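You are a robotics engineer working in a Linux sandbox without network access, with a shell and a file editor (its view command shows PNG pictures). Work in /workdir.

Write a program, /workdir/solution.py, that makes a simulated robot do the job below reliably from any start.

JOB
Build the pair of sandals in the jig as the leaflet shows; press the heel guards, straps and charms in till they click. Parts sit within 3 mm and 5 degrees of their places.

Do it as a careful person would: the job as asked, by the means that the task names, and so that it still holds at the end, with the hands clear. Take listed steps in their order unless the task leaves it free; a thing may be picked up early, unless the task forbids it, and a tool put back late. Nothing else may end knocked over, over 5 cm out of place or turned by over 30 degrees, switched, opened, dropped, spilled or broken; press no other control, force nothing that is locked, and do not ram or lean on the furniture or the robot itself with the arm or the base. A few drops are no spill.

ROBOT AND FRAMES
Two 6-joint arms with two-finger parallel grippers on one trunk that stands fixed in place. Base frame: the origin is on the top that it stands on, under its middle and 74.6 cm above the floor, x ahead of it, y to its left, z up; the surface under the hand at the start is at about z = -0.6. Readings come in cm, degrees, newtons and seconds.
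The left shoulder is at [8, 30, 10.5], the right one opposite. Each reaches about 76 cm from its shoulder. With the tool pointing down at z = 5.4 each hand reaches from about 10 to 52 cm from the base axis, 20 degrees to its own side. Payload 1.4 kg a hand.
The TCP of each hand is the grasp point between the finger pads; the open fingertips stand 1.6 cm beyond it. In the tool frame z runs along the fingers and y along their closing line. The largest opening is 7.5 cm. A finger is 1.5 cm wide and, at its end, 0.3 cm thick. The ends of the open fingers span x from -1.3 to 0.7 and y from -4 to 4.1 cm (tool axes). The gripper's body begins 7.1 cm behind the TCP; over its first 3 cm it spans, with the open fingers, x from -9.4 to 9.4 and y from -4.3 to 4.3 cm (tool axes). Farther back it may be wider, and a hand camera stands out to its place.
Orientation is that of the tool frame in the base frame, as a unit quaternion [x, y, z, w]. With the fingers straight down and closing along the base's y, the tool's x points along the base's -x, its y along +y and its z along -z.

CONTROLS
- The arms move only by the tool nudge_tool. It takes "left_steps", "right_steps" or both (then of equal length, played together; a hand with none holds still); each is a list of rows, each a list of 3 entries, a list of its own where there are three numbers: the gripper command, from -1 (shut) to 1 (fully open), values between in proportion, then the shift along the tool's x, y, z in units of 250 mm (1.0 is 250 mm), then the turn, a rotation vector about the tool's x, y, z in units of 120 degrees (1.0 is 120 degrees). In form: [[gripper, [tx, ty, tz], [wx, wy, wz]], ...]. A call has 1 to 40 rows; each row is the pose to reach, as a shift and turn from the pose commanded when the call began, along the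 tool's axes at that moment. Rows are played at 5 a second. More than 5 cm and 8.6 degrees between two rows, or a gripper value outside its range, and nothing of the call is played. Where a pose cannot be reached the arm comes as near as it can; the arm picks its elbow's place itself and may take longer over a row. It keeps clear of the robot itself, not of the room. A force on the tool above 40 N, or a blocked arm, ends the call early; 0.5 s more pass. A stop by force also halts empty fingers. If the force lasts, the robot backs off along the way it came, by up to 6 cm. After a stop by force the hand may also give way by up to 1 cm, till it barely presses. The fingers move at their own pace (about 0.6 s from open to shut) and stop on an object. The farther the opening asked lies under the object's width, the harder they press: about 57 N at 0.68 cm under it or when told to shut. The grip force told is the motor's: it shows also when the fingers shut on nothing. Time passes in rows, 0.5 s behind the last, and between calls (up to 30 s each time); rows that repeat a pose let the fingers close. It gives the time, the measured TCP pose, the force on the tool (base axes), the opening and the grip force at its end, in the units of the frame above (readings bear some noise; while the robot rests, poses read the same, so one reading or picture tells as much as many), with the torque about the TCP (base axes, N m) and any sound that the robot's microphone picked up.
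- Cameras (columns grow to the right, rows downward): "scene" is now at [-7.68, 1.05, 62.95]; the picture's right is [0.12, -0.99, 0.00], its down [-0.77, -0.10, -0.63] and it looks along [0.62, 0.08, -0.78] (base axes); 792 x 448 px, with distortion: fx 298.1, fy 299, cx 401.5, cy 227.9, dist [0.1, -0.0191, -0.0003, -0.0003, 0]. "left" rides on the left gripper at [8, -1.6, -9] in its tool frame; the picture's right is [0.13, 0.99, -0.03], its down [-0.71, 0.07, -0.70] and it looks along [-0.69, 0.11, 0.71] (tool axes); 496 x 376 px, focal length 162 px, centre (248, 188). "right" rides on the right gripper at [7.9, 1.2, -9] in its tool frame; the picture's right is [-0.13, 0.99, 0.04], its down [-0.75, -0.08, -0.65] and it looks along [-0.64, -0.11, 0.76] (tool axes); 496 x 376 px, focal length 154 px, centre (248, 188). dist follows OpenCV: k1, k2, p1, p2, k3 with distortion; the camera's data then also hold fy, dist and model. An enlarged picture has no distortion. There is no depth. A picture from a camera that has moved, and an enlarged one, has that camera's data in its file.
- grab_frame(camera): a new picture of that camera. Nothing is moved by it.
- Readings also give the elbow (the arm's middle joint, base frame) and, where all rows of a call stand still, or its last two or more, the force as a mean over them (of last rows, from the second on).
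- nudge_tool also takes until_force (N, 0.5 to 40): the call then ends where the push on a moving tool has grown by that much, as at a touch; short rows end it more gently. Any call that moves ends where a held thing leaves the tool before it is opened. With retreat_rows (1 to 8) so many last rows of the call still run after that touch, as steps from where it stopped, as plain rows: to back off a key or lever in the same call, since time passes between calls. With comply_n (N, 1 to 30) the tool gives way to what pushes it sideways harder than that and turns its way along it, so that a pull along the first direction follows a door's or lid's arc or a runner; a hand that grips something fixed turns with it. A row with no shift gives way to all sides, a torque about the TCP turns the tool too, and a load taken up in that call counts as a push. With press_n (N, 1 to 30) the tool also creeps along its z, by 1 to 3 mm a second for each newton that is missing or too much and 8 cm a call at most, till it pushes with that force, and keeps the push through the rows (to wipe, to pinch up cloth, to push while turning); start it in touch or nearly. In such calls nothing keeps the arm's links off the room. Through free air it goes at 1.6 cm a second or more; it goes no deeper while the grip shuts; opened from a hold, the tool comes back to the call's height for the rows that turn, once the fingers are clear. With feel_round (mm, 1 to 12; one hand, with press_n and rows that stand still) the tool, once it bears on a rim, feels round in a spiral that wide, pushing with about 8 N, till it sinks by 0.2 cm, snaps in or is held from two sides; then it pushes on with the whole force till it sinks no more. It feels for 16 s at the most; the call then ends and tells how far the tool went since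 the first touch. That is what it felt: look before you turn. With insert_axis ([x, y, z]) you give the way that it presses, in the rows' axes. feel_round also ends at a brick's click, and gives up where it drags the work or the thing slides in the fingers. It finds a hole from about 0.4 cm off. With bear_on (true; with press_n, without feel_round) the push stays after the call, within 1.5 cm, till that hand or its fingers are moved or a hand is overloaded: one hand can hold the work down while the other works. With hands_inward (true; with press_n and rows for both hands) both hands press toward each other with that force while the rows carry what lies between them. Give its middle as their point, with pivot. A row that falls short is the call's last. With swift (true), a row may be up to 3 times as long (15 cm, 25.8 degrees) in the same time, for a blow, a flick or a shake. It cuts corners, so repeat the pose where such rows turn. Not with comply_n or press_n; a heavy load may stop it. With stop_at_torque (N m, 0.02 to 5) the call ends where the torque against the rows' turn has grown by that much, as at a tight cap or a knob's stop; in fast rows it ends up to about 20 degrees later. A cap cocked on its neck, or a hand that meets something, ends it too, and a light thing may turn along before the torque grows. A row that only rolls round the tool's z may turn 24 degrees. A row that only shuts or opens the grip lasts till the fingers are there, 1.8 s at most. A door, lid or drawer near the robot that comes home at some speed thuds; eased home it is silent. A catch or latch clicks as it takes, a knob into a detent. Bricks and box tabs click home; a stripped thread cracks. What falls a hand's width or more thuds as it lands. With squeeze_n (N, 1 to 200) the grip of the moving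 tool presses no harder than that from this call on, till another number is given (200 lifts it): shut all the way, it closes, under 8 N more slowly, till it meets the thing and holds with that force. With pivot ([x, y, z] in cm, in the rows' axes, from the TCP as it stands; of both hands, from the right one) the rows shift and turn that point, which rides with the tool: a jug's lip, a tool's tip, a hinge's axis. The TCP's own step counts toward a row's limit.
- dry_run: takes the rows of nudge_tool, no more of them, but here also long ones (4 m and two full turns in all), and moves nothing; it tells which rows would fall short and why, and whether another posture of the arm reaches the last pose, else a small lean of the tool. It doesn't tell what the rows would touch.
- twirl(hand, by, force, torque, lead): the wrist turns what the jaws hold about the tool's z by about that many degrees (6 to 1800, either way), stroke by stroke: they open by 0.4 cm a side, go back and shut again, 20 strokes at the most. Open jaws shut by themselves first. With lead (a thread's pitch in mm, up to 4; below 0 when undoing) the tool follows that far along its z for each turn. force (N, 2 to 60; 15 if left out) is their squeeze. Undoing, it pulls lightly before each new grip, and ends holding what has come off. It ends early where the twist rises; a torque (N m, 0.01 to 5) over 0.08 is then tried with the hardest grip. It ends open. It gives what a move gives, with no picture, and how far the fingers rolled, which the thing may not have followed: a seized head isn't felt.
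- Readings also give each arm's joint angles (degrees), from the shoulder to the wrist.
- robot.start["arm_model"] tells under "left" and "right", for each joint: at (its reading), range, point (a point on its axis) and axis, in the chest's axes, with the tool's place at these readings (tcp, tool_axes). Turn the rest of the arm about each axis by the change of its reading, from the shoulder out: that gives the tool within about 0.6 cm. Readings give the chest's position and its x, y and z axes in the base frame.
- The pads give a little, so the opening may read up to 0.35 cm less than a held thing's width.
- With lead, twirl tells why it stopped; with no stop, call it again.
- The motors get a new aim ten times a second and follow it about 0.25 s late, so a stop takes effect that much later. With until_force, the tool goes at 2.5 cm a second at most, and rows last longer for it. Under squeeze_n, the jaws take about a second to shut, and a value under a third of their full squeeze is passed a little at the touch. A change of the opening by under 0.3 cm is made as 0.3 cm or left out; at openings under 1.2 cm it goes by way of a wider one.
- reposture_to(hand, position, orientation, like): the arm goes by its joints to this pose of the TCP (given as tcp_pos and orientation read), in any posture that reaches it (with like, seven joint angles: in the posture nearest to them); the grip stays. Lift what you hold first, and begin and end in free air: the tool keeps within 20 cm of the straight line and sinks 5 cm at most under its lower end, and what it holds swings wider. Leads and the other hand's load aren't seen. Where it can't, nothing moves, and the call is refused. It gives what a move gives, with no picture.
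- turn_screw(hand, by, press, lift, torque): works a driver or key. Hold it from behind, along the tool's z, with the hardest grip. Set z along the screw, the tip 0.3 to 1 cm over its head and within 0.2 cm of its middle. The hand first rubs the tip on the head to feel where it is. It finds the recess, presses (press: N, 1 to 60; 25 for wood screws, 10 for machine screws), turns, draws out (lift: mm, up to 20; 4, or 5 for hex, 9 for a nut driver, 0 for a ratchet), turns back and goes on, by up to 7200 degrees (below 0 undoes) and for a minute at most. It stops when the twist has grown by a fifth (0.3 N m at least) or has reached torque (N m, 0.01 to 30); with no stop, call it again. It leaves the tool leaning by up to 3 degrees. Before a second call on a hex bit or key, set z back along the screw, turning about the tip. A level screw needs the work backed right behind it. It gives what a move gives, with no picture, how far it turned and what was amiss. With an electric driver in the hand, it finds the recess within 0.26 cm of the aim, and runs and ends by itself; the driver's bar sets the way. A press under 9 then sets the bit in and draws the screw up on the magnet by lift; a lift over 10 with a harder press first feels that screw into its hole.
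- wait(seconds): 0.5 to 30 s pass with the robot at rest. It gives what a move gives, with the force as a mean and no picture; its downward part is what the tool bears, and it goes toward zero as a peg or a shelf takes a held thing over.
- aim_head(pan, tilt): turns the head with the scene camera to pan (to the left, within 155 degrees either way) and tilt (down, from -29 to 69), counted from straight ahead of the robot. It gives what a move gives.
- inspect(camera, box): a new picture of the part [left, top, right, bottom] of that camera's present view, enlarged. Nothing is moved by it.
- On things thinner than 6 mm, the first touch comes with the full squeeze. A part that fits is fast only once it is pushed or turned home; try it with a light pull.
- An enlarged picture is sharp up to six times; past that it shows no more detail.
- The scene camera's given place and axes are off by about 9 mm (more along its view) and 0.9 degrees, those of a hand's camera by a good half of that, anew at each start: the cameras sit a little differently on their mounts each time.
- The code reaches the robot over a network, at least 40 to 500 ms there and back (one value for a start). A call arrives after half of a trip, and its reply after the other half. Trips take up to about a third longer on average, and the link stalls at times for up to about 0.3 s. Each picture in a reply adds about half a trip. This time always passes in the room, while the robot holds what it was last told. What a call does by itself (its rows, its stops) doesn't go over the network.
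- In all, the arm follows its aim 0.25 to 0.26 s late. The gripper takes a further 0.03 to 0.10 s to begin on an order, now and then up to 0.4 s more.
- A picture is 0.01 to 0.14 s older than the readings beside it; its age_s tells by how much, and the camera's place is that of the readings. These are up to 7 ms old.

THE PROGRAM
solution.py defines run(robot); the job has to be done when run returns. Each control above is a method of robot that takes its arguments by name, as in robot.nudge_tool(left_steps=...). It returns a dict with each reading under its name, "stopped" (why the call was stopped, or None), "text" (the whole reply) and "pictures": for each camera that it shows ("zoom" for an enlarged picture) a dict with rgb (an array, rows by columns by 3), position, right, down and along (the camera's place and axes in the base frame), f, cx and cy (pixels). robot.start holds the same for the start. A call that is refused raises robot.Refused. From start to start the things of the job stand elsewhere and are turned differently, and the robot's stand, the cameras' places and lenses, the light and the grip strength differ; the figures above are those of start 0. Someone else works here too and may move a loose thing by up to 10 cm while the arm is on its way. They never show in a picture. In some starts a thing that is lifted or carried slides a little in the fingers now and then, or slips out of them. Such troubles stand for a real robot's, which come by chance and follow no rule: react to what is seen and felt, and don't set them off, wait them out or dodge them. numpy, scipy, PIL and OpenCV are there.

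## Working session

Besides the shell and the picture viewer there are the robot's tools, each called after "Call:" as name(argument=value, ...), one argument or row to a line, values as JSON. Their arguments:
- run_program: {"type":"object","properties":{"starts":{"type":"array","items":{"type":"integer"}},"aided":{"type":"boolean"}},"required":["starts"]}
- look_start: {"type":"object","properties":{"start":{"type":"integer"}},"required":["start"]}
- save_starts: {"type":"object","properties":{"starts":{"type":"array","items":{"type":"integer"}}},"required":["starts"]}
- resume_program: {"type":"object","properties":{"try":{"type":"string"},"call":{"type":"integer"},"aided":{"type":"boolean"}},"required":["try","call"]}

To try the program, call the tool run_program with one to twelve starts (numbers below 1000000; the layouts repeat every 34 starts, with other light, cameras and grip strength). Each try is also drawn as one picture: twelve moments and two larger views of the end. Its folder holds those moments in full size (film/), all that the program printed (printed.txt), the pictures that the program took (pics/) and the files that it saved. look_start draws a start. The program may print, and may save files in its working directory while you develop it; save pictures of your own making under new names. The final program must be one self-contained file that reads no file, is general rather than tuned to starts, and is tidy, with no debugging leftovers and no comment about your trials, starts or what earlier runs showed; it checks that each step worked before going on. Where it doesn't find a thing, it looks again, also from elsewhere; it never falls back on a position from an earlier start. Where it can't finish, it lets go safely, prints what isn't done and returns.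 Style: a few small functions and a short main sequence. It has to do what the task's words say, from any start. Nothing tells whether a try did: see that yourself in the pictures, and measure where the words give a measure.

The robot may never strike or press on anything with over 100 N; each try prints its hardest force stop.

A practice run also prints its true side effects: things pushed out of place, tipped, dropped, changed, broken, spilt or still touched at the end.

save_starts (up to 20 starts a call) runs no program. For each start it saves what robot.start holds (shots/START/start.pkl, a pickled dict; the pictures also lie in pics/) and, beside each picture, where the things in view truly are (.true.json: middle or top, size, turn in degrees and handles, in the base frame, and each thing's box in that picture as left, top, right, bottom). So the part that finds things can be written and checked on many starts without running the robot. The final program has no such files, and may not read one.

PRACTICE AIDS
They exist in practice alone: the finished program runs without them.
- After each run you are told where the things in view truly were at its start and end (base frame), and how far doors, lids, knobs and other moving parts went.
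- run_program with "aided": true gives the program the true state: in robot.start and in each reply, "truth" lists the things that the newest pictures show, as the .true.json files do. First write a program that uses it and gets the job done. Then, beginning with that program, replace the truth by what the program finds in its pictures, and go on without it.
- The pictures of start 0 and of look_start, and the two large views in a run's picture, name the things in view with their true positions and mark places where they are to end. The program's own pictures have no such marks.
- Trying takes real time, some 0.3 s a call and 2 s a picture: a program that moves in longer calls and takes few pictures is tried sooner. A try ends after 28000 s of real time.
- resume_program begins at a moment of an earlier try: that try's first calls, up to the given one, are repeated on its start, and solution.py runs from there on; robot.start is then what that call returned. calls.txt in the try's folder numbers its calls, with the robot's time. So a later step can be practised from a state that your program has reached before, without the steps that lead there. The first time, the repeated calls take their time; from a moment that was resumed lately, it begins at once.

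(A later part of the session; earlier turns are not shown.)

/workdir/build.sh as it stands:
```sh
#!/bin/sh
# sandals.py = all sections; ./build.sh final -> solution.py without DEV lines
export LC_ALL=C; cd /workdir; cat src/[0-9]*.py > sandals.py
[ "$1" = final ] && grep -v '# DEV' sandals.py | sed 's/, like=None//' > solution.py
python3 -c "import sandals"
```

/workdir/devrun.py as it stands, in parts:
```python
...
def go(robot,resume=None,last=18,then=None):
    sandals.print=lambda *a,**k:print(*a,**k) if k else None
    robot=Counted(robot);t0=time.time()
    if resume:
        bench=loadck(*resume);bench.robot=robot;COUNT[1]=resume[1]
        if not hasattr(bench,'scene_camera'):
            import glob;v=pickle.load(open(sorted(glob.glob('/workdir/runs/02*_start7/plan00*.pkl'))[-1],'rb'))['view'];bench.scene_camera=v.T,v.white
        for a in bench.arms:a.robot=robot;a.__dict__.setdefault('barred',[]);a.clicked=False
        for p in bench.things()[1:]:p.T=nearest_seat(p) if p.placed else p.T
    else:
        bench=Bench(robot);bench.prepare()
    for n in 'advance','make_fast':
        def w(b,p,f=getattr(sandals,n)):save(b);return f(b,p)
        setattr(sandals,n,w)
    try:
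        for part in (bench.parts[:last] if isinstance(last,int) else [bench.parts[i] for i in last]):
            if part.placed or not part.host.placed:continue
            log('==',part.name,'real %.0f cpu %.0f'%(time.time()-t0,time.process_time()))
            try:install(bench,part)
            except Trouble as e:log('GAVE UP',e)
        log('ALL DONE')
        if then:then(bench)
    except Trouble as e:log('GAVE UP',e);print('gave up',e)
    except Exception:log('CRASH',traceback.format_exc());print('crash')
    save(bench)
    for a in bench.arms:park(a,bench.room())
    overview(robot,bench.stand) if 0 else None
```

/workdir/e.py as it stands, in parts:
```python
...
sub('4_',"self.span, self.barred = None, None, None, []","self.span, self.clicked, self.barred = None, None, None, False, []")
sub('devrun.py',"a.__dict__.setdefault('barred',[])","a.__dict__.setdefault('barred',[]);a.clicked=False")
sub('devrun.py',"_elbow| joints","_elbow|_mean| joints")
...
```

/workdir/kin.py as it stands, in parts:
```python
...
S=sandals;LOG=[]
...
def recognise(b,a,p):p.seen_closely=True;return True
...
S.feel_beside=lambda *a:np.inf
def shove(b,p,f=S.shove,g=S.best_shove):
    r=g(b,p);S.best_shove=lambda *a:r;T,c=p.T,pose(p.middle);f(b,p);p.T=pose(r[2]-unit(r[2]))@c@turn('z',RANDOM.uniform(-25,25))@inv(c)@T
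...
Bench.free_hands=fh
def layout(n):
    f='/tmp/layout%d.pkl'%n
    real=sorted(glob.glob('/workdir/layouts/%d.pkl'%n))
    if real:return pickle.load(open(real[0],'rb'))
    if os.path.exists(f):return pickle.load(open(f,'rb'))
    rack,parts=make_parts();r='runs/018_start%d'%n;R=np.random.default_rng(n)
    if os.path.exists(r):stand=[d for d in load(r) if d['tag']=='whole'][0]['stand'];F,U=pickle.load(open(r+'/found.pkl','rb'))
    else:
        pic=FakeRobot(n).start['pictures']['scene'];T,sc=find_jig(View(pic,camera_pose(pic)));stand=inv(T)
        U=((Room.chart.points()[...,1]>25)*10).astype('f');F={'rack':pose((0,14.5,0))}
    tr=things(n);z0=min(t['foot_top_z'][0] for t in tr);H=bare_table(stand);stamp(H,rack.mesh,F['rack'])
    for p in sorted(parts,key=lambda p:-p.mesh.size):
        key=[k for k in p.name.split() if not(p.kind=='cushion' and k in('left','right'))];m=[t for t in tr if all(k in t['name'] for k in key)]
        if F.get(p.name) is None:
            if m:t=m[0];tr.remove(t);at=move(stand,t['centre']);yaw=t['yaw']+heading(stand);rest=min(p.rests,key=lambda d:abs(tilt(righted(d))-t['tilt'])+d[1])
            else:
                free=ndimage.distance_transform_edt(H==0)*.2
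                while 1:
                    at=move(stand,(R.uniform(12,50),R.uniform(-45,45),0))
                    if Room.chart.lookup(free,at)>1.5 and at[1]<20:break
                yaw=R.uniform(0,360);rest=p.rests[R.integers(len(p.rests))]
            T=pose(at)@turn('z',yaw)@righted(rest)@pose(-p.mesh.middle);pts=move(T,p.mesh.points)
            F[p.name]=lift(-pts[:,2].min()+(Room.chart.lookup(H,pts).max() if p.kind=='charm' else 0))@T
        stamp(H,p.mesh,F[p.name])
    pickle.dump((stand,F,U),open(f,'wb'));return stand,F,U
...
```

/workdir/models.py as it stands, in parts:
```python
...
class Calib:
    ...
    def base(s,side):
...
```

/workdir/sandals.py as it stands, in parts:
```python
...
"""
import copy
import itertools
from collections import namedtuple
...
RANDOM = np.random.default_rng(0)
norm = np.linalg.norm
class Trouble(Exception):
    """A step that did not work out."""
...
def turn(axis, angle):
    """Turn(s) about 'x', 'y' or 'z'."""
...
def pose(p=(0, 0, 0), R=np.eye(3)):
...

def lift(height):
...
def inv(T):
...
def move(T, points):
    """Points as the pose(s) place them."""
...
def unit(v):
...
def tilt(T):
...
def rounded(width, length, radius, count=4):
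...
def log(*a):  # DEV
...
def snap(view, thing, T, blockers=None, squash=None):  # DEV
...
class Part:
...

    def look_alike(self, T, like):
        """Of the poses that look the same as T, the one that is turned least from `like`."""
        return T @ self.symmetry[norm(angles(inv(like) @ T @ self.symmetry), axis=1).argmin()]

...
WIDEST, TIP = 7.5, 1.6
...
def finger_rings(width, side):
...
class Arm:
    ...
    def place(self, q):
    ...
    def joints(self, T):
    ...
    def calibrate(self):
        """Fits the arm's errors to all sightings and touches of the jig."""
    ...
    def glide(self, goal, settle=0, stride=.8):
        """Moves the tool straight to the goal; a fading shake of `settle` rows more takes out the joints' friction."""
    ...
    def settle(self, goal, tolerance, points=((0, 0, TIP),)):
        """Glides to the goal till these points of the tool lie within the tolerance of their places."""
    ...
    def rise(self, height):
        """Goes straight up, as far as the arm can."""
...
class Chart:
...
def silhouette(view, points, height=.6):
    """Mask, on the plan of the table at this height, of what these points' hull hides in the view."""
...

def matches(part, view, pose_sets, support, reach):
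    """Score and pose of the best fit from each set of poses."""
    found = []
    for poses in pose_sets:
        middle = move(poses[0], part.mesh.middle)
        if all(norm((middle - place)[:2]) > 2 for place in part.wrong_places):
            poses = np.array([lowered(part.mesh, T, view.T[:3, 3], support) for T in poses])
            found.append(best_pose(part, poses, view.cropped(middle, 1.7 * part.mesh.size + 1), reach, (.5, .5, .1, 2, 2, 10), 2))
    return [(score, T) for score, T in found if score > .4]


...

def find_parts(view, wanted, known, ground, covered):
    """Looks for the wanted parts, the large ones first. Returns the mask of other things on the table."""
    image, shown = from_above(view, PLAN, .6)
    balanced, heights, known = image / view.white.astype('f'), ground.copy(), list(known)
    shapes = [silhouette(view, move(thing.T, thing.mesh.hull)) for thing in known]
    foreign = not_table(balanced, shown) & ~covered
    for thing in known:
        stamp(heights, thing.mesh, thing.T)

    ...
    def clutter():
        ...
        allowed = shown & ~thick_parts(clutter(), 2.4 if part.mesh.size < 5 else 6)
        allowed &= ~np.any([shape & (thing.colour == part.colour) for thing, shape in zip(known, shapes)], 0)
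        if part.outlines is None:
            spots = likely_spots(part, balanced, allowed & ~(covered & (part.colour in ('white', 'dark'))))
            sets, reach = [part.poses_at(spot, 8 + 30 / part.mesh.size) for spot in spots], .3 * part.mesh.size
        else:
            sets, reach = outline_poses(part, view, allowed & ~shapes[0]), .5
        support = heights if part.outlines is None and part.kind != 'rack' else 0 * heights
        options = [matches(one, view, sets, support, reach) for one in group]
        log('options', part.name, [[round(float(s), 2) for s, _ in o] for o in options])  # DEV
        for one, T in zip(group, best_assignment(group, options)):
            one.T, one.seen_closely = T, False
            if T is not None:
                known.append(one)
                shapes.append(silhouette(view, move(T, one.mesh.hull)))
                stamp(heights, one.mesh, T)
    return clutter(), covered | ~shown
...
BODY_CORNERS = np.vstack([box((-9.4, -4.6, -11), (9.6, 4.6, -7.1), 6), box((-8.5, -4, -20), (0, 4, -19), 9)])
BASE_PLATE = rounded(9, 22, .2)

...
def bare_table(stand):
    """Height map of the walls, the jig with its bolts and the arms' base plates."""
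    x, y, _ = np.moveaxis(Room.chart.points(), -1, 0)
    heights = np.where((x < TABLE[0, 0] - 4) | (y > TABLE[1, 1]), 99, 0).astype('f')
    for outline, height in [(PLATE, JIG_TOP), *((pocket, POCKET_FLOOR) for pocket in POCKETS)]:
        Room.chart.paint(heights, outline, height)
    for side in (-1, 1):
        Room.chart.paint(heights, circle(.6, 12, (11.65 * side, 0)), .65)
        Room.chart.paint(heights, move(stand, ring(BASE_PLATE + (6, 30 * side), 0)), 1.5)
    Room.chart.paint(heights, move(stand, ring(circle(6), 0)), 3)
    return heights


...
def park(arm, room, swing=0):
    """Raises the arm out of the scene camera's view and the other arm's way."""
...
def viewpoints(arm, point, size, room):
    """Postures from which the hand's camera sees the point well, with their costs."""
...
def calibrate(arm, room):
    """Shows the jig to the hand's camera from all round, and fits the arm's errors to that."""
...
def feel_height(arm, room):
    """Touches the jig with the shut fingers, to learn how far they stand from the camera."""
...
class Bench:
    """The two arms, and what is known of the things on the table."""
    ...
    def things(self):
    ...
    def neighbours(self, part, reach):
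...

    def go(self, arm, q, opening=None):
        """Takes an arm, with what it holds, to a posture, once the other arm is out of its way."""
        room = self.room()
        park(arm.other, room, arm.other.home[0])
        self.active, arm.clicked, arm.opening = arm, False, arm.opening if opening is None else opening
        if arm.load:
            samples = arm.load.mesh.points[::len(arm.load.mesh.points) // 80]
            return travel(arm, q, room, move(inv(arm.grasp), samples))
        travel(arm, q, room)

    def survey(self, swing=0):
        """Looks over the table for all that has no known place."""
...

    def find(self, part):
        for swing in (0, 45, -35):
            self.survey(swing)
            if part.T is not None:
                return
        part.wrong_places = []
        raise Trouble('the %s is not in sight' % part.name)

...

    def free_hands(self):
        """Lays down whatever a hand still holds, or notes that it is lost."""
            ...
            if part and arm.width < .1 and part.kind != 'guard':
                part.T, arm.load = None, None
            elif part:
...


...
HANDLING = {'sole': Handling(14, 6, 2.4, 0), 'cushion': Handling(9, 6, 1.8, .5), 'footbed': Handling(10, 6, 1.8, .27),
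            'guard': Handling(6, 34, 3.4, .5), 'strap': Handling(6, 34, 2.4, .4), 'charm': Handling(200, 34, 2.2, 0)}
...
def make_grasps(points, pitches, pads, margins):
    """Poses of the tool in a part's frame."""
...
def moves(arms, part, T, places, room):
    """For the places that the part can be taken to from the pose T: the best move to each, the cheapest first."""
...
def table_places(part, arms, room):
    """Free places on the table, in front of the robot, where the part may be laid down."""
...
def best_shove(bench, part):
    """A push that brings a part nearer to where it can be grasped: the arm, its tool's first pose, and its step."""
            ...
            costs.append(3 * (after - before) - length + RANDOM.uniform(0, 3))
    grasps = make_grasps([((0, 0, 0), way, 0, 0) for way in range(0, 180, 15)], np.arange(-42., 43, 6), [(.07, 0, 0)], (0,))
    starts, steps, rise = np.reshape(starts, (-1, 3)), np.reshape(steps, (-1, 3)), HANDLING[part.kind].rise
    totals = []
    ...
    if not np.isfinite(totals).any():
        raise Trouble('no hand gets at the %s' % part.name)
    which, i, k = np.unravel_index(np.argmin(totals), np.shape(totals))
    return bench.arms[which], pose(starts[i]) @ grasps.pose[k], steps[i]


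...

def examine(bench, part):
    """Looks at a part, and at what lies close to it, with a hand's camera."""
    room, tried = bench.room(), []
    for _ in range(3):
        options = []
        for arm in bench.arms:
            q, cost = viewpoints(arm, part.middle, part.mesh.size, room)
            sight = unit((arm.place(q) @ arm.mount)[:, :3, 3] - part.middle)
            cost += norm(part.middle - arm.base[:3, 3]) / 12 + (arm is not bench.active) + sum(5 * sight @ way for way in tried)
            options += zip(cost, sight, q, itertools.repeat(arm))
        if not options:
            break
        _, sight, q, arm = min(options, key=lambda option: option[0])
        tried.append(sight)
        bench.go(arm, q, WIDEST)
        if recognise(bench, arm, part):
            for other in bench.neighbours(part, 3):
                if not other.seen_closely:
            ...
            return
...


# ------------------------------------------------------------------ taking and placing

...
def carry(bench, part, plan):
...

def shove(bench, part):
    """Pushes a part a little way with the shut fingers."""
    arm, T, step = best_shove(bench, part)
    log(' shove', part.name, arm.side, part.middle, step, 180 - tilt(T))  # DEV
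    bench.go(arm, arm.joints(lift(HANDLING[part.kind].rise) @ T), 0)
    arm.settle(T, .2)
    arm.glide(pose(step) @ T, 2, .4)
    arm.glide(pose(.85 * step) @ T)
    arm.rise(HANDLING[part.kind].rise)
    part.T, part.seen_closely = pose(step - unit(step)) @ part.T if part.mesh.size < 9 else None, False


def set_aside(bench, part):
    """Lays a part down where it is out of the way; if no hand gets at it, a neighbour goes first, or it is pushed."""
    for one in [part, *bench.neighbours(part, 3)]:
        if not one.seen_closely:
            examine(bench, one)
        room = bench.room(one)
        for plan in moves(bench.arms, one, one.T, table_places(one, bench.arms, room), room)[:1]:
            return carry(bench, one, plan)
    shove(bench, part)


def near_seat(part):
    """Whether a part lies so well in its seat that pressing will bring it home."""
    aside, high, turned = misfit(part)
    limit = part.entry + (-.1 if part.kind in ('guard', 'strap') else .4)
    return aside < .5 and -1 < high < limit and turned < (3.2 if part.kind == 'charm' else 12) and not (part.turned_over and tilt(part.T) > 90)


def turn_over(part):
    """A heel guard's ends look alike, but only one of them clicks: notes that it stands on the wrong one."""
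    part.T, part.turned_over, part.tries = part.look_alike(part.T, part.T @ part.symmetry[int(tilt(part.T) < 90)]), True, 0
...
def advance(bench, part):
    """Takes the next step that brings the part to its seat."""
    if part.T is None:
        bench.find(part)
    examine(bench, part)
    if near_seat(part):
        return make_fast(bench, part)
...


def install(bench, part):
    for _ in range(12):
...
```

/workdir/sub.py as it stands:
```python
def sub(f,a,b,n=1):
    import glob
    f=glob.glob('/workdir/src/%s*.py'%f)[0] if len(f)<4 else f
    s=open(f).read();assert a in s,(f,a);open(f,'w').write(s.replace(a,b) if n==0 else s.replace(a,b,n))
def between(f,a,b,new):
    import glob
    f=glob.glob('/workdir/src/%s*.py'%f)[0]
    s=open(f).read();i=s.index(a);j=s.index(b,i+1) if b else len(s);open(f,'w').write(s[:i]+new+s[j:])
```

View /workdir/v/a.png

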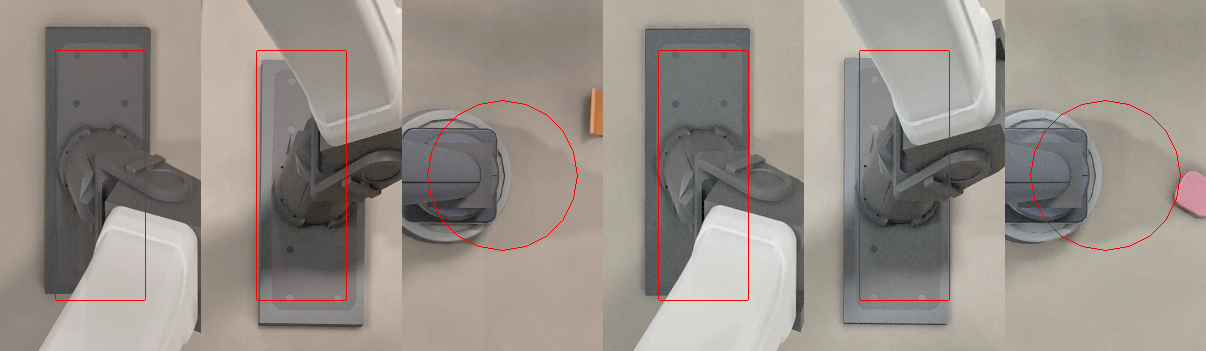

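```bash
cd /workdir && export OPENBLAS_NUM_THREADS=1 && python3 - <<'E'
from sub import *
sub('6_',"rounded(9, 22, .2)","rounded(8.6, 21.7, .2)")
sub('6_',"6, 30 * side), 0)), 1.5)","6, 30 * side), 0)), 1.3)")
between('7_','    def find(self','    def free_hands','''    def look_over(self, point):
        """Looks round a point on the table with a hand's camera, for all that has no known place."""
        for _, _, q, arm in self.viewpoints(point, 30)[:1]:
            self.go(arm, q, WIDEST)
            view = arm.view(point, 26)
            hand = silhouette(view, move(arm.tool, finger_rings(WIDEST, -1)).reshape(-1, 3)) | silhouette(view, move(arm.tool, finger_rings(WIDEST, 1)).reshape(-1, 3))
            find_parts(view, [part for part in self.parts if part.T is None], self.things(), self.ground, hand, .55)
            log(' look_over', point, [p.name for p in self.parts if p.T is None]); snap(view, self.jig, self.jig.T)  # DEV

    def find(self, part):
        """Looks for a part where it was last, where the scene camera sees badly, and then everywhere."""
        first = [*part.wrong_places[-1:], np.zeros(3), *move(self.stand, [(18, 36, 0), (18, -36, 0)])]
        rest = move(self.stand, [(x, y, 0) for x in (18, 36, 54) for y in range(-54, 55, 18)])
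        searches = [(self.look_over, first), (self.survey, (0, 45, -35)), (self.look_over, rest)]
        for search, where in ((search, where) for search, wheres in searches for where in wheres):
            with contextlib.suppress(Trouble):
                search(where)
            if part.T is not None:
                return
        part.wrong_places = []
        raise Trouble('the %s is not in sight' % part.name)

    def prepare(self):
        self.survey()
        for arm in self.arms:
            room = self.room()
            park(arm.other, room)
            calibrate(arm, room)
            feel_height(arm, room)
            self.active, arm.stand = arm, arm.base @ inv(arm.mounting)
        self.stand = (self.arms[0].stand + self.arms[1].stand) / 2
        self.ground = bare_table(self.stand)

''')
sub('7_','''    def go(self, arm''','''    def viewpoints(self, point, size, tried=()):
        """Ways to look at a point, unlike those tried, the best first: cost, line of sight, posture and arm."""
        room, options = self.room(), []
        for arm in self.arms:
            q, cost = viewpoints(arm, point, size, room)
            sight = unit((arm.place(q) @ arm.mount)[:, :3, 3] - point)
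            cost += norm(point - arm.base[:3, 3]) / 12 + (arm is not self.active) + sum(5 * sight @ way for way in tried)
            options += zip(cost, sight, q, itertools.repeat(arm))
        return sorted(options, key=lambda option: option[0])

    def go(self, arm''')
sub('1_g',"import copy\n","import contextlib\nimport copy\n")
sub('5_',"def matches(part, view, pose_sets, support, reach):","def matches(part, view, pose_sets, support, reach, least):")
sub('5_',"if score > .4]","if score > least]")
sub('5_',"def find_parts(view, wanted, known, ground, covered):","def find_parts(view, wanted, known, ground, covered, least=.4):")
sub('5_',"matches(one, view, sets, support, reach)","matches(one, view, sets, support, reach, least)")
between('9_','def examine','# ------------------------------------------------------------------ taking','''def examine(bench, part):
    """Looks at a part, and at what lies close to it, with a hand's camera."""
    if part.T is None:
        bench.find(part)
    tried = []
    for _ in range(3):
        for _, sight, q, arm in bench.viewpoints(part.middle, part.mesh.size, tried)[:1]:
            tried.append(sight)
            with contextlib.suppress(Trouble):
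                bench.go(arm, q, WIDEST)
                if recognise(bench, arm, part):
                    return [recognise(bench, arm, other) for other in bench.neighbours(part, 3) if not other.seen_closely]
    part.lose()
    raise Trouble('the %s is not where it was seen' % part.name)


''')
sub('2_','''    def look_alike(self''','''    def lose(self):
        self.wrong_places.append(self.middle * (1, 1, 0))
        self.T, self.seen_closely = None, False

    def look_alike(self''')
sub('7_',"                part.T, arm.load = None, None","                part.T, arm.load = arm.tool @ inv(arm.grasp), None\n                part.lose()")
sub('9_','''    if part.T is None:
        bench.find(part)
    examine(bench, part)
    if near''','''    examine(bench, part)
    if near''')
between('9_','def shove','def near_seat','''def shove(bench, part):
    """Pushes a part a little way with the shut fingers, if that can be done."""
    for arm, T, step in best_shove(bench, part):
        log(' shove', part.name, arm.side, part.middle, step, 180 - tilt(T))  # DEV
        bench.go(arm, arm.joints(lift(HANDLING[part.kind].rise) @ T), 0)
        arm.settle(T, .2)
        arm.glide(pose(step) @ T, 2, .4)
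        arm.glide(pose(.85 * step) @ T)
        arm.rise(HANDLING[part.kind].rise)
        part.T, part.seen_closely = pose(step - unit(step)) @ part.T if part.mesh.size < 9 else None, False
        return True


def lay_down(bench, part):
    """Carries a part to a free place on the table, if that can be done."""
    if not part.seen_closely:
        examine(bench, part)
    room = bench.room(part)
    for plan in moves(bench.arms, part, part.T, table_places(part, bench.arms, room), room)[:1]:
        carry(bench, part, plan)
        return True


def set_aside(bench, part):
    """Moves a part to where there is more room; if no hand gets at it, a neighbour goes first."""
    near, further = bench.neighbours(part, 2), bench.neighbours(part, 9)
    ways = (lay_down, [part, *near]), (shove, [part]), (lay_down, further), (shove, further)
    if not any(way(bench, one) for way, parts in ways for one in parts):
        raise Trouble('no hand gets at the %s' % part.name)


''')
sub('8_',"""        raise Trouble('no hand gets at the %s' % part.name)
    which, i, k = np.unravel_index(np.argmin(totals), np.shape(totals))
    return bench.arms[which], pose(starts[i]) @ grasps.pose[k], steps[i]""","""        return []
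    which, i, k = np.unravel_index(np.argmin(totals), np.shape(totals))
    return [(bench.arms[which], pose(starts[i]) @ grasps.pose[k], steps[i])]""")
sub('8_',"""    grasps = make_grasps([((0, 0, 0), way, 0, 0) for way in range(0, 180, 15)], np.arange(-42., 43, 6), [(.07, 0, 0)], (0,))
""","""    grasps = make_grasps([((0, 0, 0), way, 0, 0) for way in range(0, 180, 10)], np.arange(-42., 43, 6), [(.07, 0, 0)], (0,))
    grasps = grasps._replace(pose=grasps.pose @ lift(TIP) @ turn('x', RANDOM.choice((-17, 0, 17), len(grasps.pose))) @ lift(-TIP))
""")
between('9_','def install(',None,'''def persist(bench, step, part, done):
    """Repeats a step on a part till it is done, also after mishaps."""
    why = 'the %s does not go into its place' % part.name
    for _ in range(16):
        try:
            step(bench, part)
        except Trouble as trouble:
            log('TROUBLE', part.name, trouble)  # DEV
            why = trouble
            bench.free_hands()
        if done():
            return
    raise Trouble(why)


def build(bench):
    for part in bench.parts:
        if part.T is None or part.kind == 'charm' and not part.seen_closely:  # these may lie unnoticed on other parts
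            persist(bench, examine, part, lambda: part.seen_closely)
    for part in bench.parts:
        log('==', part.name)  # DEV
        persist(bench, advance, part, lambda: part.placed)


def run(robot):
    bench = None
    try:
        bench = Bench(robot)
        bench.prepare()
        build(bench)
    except Trouble as why:
        print('Stopped: %s. Not fitted: %s.' % (why, ', '.join(part.name for part in bench.parts if not part.placed) if bench else 'all parts'))
    for arm in bench.arms if bench else []:
        with contextlib.suppress(Trouble):
            park(arm, bench.room())
''')
s=open('kin.py').read();s=s.replace("def layout(n):","def install(b,p):persist(b,S.advance,p,lambda:p.placed)\ndef layout(n):");open('kin.py','w').write(s)
s=open('devrun.py').read()
s=s.replace("            try:install(bench,part)","            try:persist(bench,sandals.advance,part,lambda:part.placed)")
s=s.replace("        for part in (bench.parts[:last]","""        for part in bench.parts*(not resume):
            if part.T is None or (part.kind=='charm' or not last) and not part.seen_closely:
                try:persist(bench,examine,part,lambda:part.seen_closely)
                except Trouble as e:log('GAVE UP',e)
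        if not resume:
            pickle.dump((bench.stand,{p.name:p.T for p in [bench.rack]+bench.parts},bench.clutter.astype('f2')),open('layout.pkl','wb'))
        for part in (bench.parts[:last]""")
open('devrun.py','w').write(s)
E
./build.sh; python3 t46.py 5:2 13:2 8:2 9:5 21:2 -r; cat > R <<'E'
#!/usr/bin/env python3
"""R runprefix : one compact line per start"""
import sys,glob,re
for r in sorted(glob.glob('/workdir/runs/%s*'%sys.argv[1]),key=lambda r:int(r.split('start')[1])):
    out=[];
    for l in open(r+'/log.txt'):
        w=l.split()
        if len(w)<3 or not w[0].isdigit():
            if 'Error' in l:out.append(l.strip()[:90])
            continue
        k=w[2]
        if k=='==':out.append('|'+w[3][0]+(w[4] if w[4]!='heel' else 'guard')[:3]+' ')
        elif k in('aside','direct','shove','look_over','overview'):out.append({'aside':'a','direct':'D','shove':'S','look_over':'l','overview':'O'}[k])
        elif k=='depth':out.append('.')
        elif k=='misfit':out.append('m')
        elif k=='turn_over':out.append('F')
        elif k=='TROUBLE':
            for a,b in(('not where','gone'),('missed','miss'),('has moved','moved'),('does not sit','sit'),('left the tool','drop'),('go into','entry'),('no hand','nohand'),('not in its seat','seat'),('clear way','way'),('fell short','short'),('cannot reach','reach'),('in sight','unseen'),('force','FORCE'),('',' '.join(w[3:])[-50:])):
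                if a in l:out.append('<%s@%s>'%(b,w[0]));break
        elif k in('GAVE','CRASH'):out.append(' %s@%s '%(k,w[0]))
        n=w[0]
    print(r.split('/')[-1],n,re.sub(r'\|\w+ a?D\.{1,2}m{1,2}(?=\||$)','|',''.join(out)))
E
chmod +x R; ./R 043 | cut -c1-300; ./S 18
```

```text
043_start7 1109 O||||||tstr a<drop@294>aa<moved@338>aD..mm|bbal D....m||pflo D........m|gdia D.......mm|rhea aD......mmm<seat@675>mmm<seat@714>mmm<seat@752>mmm<seat@790>mmm<seat@830>mmm<seat@871>mmm<seat@911>mmm<seat@952>mmm<seat@993> GAVE@993 |wclo a<miss@1005>a<miss@1019>a<miss@1032>a<drop@1044>a<Traceback (most recent call last):
  File "/workdir/t46.py", line 15, in <module>
    try:install(b,p)
        ~~~~~~~^^^^^
  File "/workdir/kin.py", line 25, in install
    def install(b,p):persist(b,S.advance,p,lambda:p.placed)
                     ~~~~~~~^^^^^^^^^^^^^^^^^^^^^^^^^^^^^^^
  File "/workdir/sandals.py", line 2008, in persist
    step(bench, part)
    ~~~~^^^^^^^^^^^^^
  File "/workdir/sandals.py", line 2000, in advance
    set_aside(bench, part)
    ~~~~~~~~~^^^^^^^^^^^^^
  File "/workdir/sandals.py", line 1954, in set_aside
    if not any(way(bench, one) for way, parts in ways for one in parts):
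           ~~~^^^^^^^^^^^^^^^^^^^^^^^^^^^^^^^^^^^^^^^^^^^^^^^^^^^^^^^^^
  File "/workdir/sandals.py", line 1954, in <genexpr>
    if not any(way(bench, one) for way, parts in ways for one in parts):
               ~~~^^^^^^^^^^^^
  File "/workdir/kin.py", line 17, in shove
    r=g(b,p);S.best_shove=lambda *a:r;T,c=p.T,pose(p.middle);f(b,p);p.T=pose(r[2]-unit(r[2]))@c@turn('z',RANDOM.uniform(-25,25))@inv(c)@T
                                                                             ~^^^
IndexError: list index out of range
```

```bash
cd /workdir && wc -l src/*.py && cat /tmp/bash_jobs.1000/b9acc7c86c14/stdout | tail -30; cat kin.py; cat build.sh; cat S; cat R; cat L
```

```text
   186 src/1_geometry.py
    15 src/1z_dev.py
   182 src/2_parts.py
   209 src/3_vision.py
   255 src/4_arm.py
   210 src/5_survey.py
   165 src/6_moves.py
   254 src/7_bench.py
   190 src/8_grasps.py
   371 src/9_skills.py
  2037 total
own r7 n95 ok7 mine3 wrong0 | r8 n102 ok9 mine4 wrong0 | r9 n99 ok18 mine11 wrong1 | r10 n106 ok35 mine17 wrong0 | r11 n81 ok30 mine19 wrong0 | r12 n107 ok53 mine42 wrong1 | r13 n110 ok58 mine38 wrong1 |
other r7 n35 ok3 mine0 wrong0 | r8 n28 ok3 mine3 wrong0 | r9 n41 ok5 mine4 wrong0 | r10 n36 ok6 mine6 wrong2 | r11 n32 ok10 mine9 wrong1 | r12 n37 ok12 mine9 wrong0 | r13 n41 ok17 mine13 wrong0 |
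left round c 9/0:0 9/30:0 11/0:9 11/40:9 13/0:9 13/50:9 15/70:9 55/-20:9 58
left square  9/0:0 9/30:0 11/0:9 11/40:9 13/0:9 13/50:9 15/70:9 55/-20:9 58
yellow star  9/0:0 9/30:0 11/0:9 11/40:9 13/0:9 13/50:9 15/70:9 55/-20:9 58
white cloud  9/0:0 9/30:0 11/0:2 11/40:1 13/0:9 13/50:8 15/70:9 55/-20:1 58
teal heel gu 9/0:1 9/30:1 11/0:9 11/40:8 13/0:9 13/50:9 15/70:9 55/-20:7 58
teal strap 9/0:0 9/30:0 11/0:9 11/40:9 13/0:9 13/50:9 15/70:9 55/-20:9 58/-
0 30s 30 moves [1 shove right footbed] (teal strap no clear way for the right arm) [1 shove white cloud]
1 53s 27 moves FAIL right footbed: {'nohand it'} [1 shove right footbed] FAIL teal guard: {'nohand it'} [2 shove red heart]
2 31s 24 moves [1 shove white cloud] FAIL yellow star: {'nohand it'}
4 30s 26 moves [1 shove right square] FAIL teal guard: {'nohand it'}
5 99s 36 moves [1 shove right sole] FAIL left round: {'nohand it'} FAIL teal guard: set()
13 60s 24 moves FAIL left round: {'nohand it'} [1 shove left round] FAIL white cloud: {'nohand it'}
15 48s 35 moves [5 shove white cloud]
8 318s 39 moves FAIL left round: {'nohand it'} [1 shove left round] FAIL teal strap: {'nohand it'} [2 shove white cloud] FAIL red heart: set()
9 240s 43 moves FAIL right square: {'nohand it'} [1 shove teal guard] FAIL green diamond: set() [4 shove red heart]
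"""offline kinematic run of the whole planner: python3 kin.py layouts... [-v]"""
from dev import *
import sys,sandals,os
from t9 import things
S=sandals;LOG=[]
S.log=lambda *a:LOG.append(' '.join(str(round(float(x),1) if isinstance(x,(float,np.floating)) else x) for x in a))
S.print=lambda *a:0
def play(s,c,**k):s.read=s.command=np.array(c[-1]);s.clicked=True;s.width=s.opening if not s.load else s.width
def grip(s,o,q=200):s.opening=o;s.width=o or sys._getframe(1).f_locals.get('plan',Move(*[0]*6)).width
def sync(s):s.command=s.read
Arm.play,Arm.grip,Arm.synchronise=play,grip,sync
S.refit=lambda b,a,t,sp,guess=None,*r,**k:(t.T if guess is None else guess[0],1.)
def recognise(b,a,p):p.seen_closely=True;return True
S.recognise=recognise
S.feel_beside=lambda *a:np.inf
def shove(b,p,f=S.shove,g=S.best_shove):
    r=g(b,p);S.best_shove=lambda *a:r;T,c=p.T,pose(p.middle);f(b,p);p.T=pose(r[2]-unit(r[2]))@c@turn('z',RANDOM.uniform(-25,25))@inv(c)@T
S.shove=shove
def find(s,p):raise Trouble('LOST '+p.name)
Bench.find=find
def fh(s,f=Bench.free_hands):
    f(s);t=[l for l in LOG if 'TROUBLE' in l]
    if len(t)>1 and t[-1]==t[-2]:raise Trouble('stuck')
Bench.free_hands=fh
def install(b,p):persist(b,S.advance,p,lambda:p.placed)
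def layout(n):
    f='/tmp/layout%d.pkl'%n
    real=sorted(glob.glob('/workdir/layouts/%d.pkl'%n))
    if real:return pickle.load(open(real[0],'rb'))
    if os.path.exists(f):return pickle.load(open(f,'rb'))
    rack,parts=make_parts();r='runs/018_start%d'%n;R=np.random.default_rng(n)
    if os.path.exists(r):stand=[d for d in load(r) if d['tag']=='whole'][0]['stand'];F,U=pickle.load(open(r+'/found.pkl','rb'))
    else:
        pic=FakeRobot(n).start['pictures']['scene'];T,sc=find_jig(View(pic,camera_pose(pic)));stand=inv(T)
        U=((Room.chart.points()[...,1]>25)*10).astype('f');F={'rack':pose((0,14.5,0))}
    tr=things(n);z0=min(t['foot_top_z'][0] for t in tr);H=bare_table(stand);stamp(H,rack.mesh,F['rack'])
    for p in sorted(parts,key=lambda p:-p.mesh.size):
        key=[k for k in p.name.split() if not(p.kind=='cushion' and k in('left','right'))];m=[t for t in tr if all(k in t['name'] for k in key)]
        if F.get(p.name) is None:
            if m:t=m[0];tr.remove(t);at=move(stand,t['centre']);yaw=t['yaw']+heading(stand);rest=min(p.rests,key=lambda d:abs(tilt(righted(d))-t['tilt'])+d[1])
            else:
                free=ndimage.distance_transform_edt(H==0)*.2
                while 1:
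                    at=move(stand,(R.uniform(12,50),R.uniform(-45,45),0))
                    if Room.chart.lookup(free,at)>1.5 and at[1]<20:break
                yaw=R.uniform(0,360);rest=p.rests[R.integers(len(p.rests))]
            T=pose(at)@turn('z',yaw)@righted(rest)@pose(-p.mesh.middle);pts=move(T,p.mesh.points)
            F[p.name]=lift(-pts[:,2].min()+(Room.chart.lookup(H,pts).max() if p.kind=='charm' else 0))@T
        stamp(H,p.mesh,F[p.name])
    pickle.dump((stand,F,U),open(f,'wb'));return stand,F,U
def bench(n):
    stand,F,U=layout(n);b=Bench.__new__(Bench);b.stand=stand;b.arms=fake_arms(n,stand);b.rack,b.parts=make_parts();b.jig=b.parts[0].host;b.ground=bare_table(stand);b.clutter=U;b.active=b.arms[1]
    for a in b.arms:a.home=a.q
    for p in [b.rack]+b.parts:p.T=F[p.name]
    for p in sorted([b.rack]+b.parts,key=lambda p:-p.mesh.size):p.T=b.at_rest(p,p.T)
    return b
if __name__=='__main__':
    for n in [int(a) for a in sys.argv[1:] if a[0]!='-']:
        b=bench(n);t0=time.time();out=[];total=0
        for p in b.parts:
            LOG.clear()
            try:install(b,p)
            except Trouble as e:
                out.append('FAIL %s: %s'%(p.name,{l.split(p.name,1)[1][1:].replace(p.name,'it') for l in LOG if 'TROUBLE' in l}));p.T=p.seats[0];p.placed=True
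                for a in b.arms:a.load=None
            else:out+=list({'(%s)'%l[8:] for l in LOG if 'TROUBLE' in l})
            k=sum(l.startswith(' shove') for l in LOG);out+=['[%d shove %s]'%(k,p.name)]*(k>0)
            total+=sum(l.startswith((' aside',' direct',' shove')) for l in LOG)
            if '-v' in sys.argv:print('\n'.join(l for l in LOG if l.startswith((' aside',' direct',' shove','TROUBLE'))))
        print(n,'%.0fs'%(time.time()-t0),total,'moves',' '.join(out).replace(' charm','').replace(' heel','').replace(' cushion','').replace('no hand gets at the','nohand'),flush=True)
#!/bin/sh
# sandals.py = all sections; ./build.sh final -> solution.py without DEV lines
export LC_ALL=C; cd /workdir; cat src/[0-9]*.py > sandals.py
[ "$1" = final ] && grep -v '# DEV' sandals.py | sed 's/, like=None//' > solution.py
python3 -c "import sandals"
#!/bin/sh
# S last [folder call] : dev solution.py
R=None; [ -n "$2" ] && R="('$2',$3)"
printf "import sys\nsys.path.insert(0,'/workdir')\nimport devrun\ndef run(robot):devrun.go(robot,$R,$1)\n" > /workdir/solution.py
#!/usr/bin/env python3
"""R runprefix : one compact line per start"""
import sys,glob,re
for r in sorted(glob.glob('/workdir/runs/%s*'%sys.argv[1]),key=lambda r:int(r.split('start')[1])):
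    out=[];
    for l in open(r+'/log.txt'):
        w=l.split()
        if len(w)<3 or not w[0].isdigit():
            if 'Error' in l:out.append(l.strip()[:90])
            continue
        k=w[2]
        if k=='==':out.append('|'+w[3][0]+(w[4] if w[4]!='heel' else 'guard')[:3]+' ')
        elif k in('aside','direct','shove','look_over','overview'):out.append({'aside':'a','direct':'D','shove':'S','look_over':'l','overview':'O'}[k])
        elif k=='depth':out.append('.')
        elif k=='misfit':out.append('m')
        elif k=='turn_over':out.append('F')
        elif k=='TROUBLE':
            for a,b in(('not where','gone'),('missed','miss'),('has moved','moved'),('does not sit','sit'),('left the tool','drop'),('go into','entry'),('no hand','nohand'),('not in its seat','seat'),('clear way','way'),('fell short','short'),('cannot reach','reach'),('in sight','unseen'),('force','FORCE'),('',' '.join(w[3:])[-50:])):
                if a in l:out.append('<%s@%s>'%(b,w[0]));break
        elif k in('GAVE','CRASH'):out.append(' %s@%s '%(k,w[0]))
        n=w[0]
    print(r.split('/')[-1],n,re.sub(r'\|\w+ a?D\.{1,2}m{1,2}(?=\||$)','|',''.join(out)))
#!/bin/sh
# L run [regex to drop] : compact log
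grep -v "options\| jig \|settle${2:+\|$2}" /workdir/runs/$1/log.txt | sed 's/  */ /g; s/\[ /[/g; s/ \]/]/g; s/\([ [-]\)0\./\1./g; s/ [0-9]*s / /; s/ charm//g; s/ cushion//g; s/ heel//g; s/recognise .* -> /rec /' | cut -c1-${W:-170}
```

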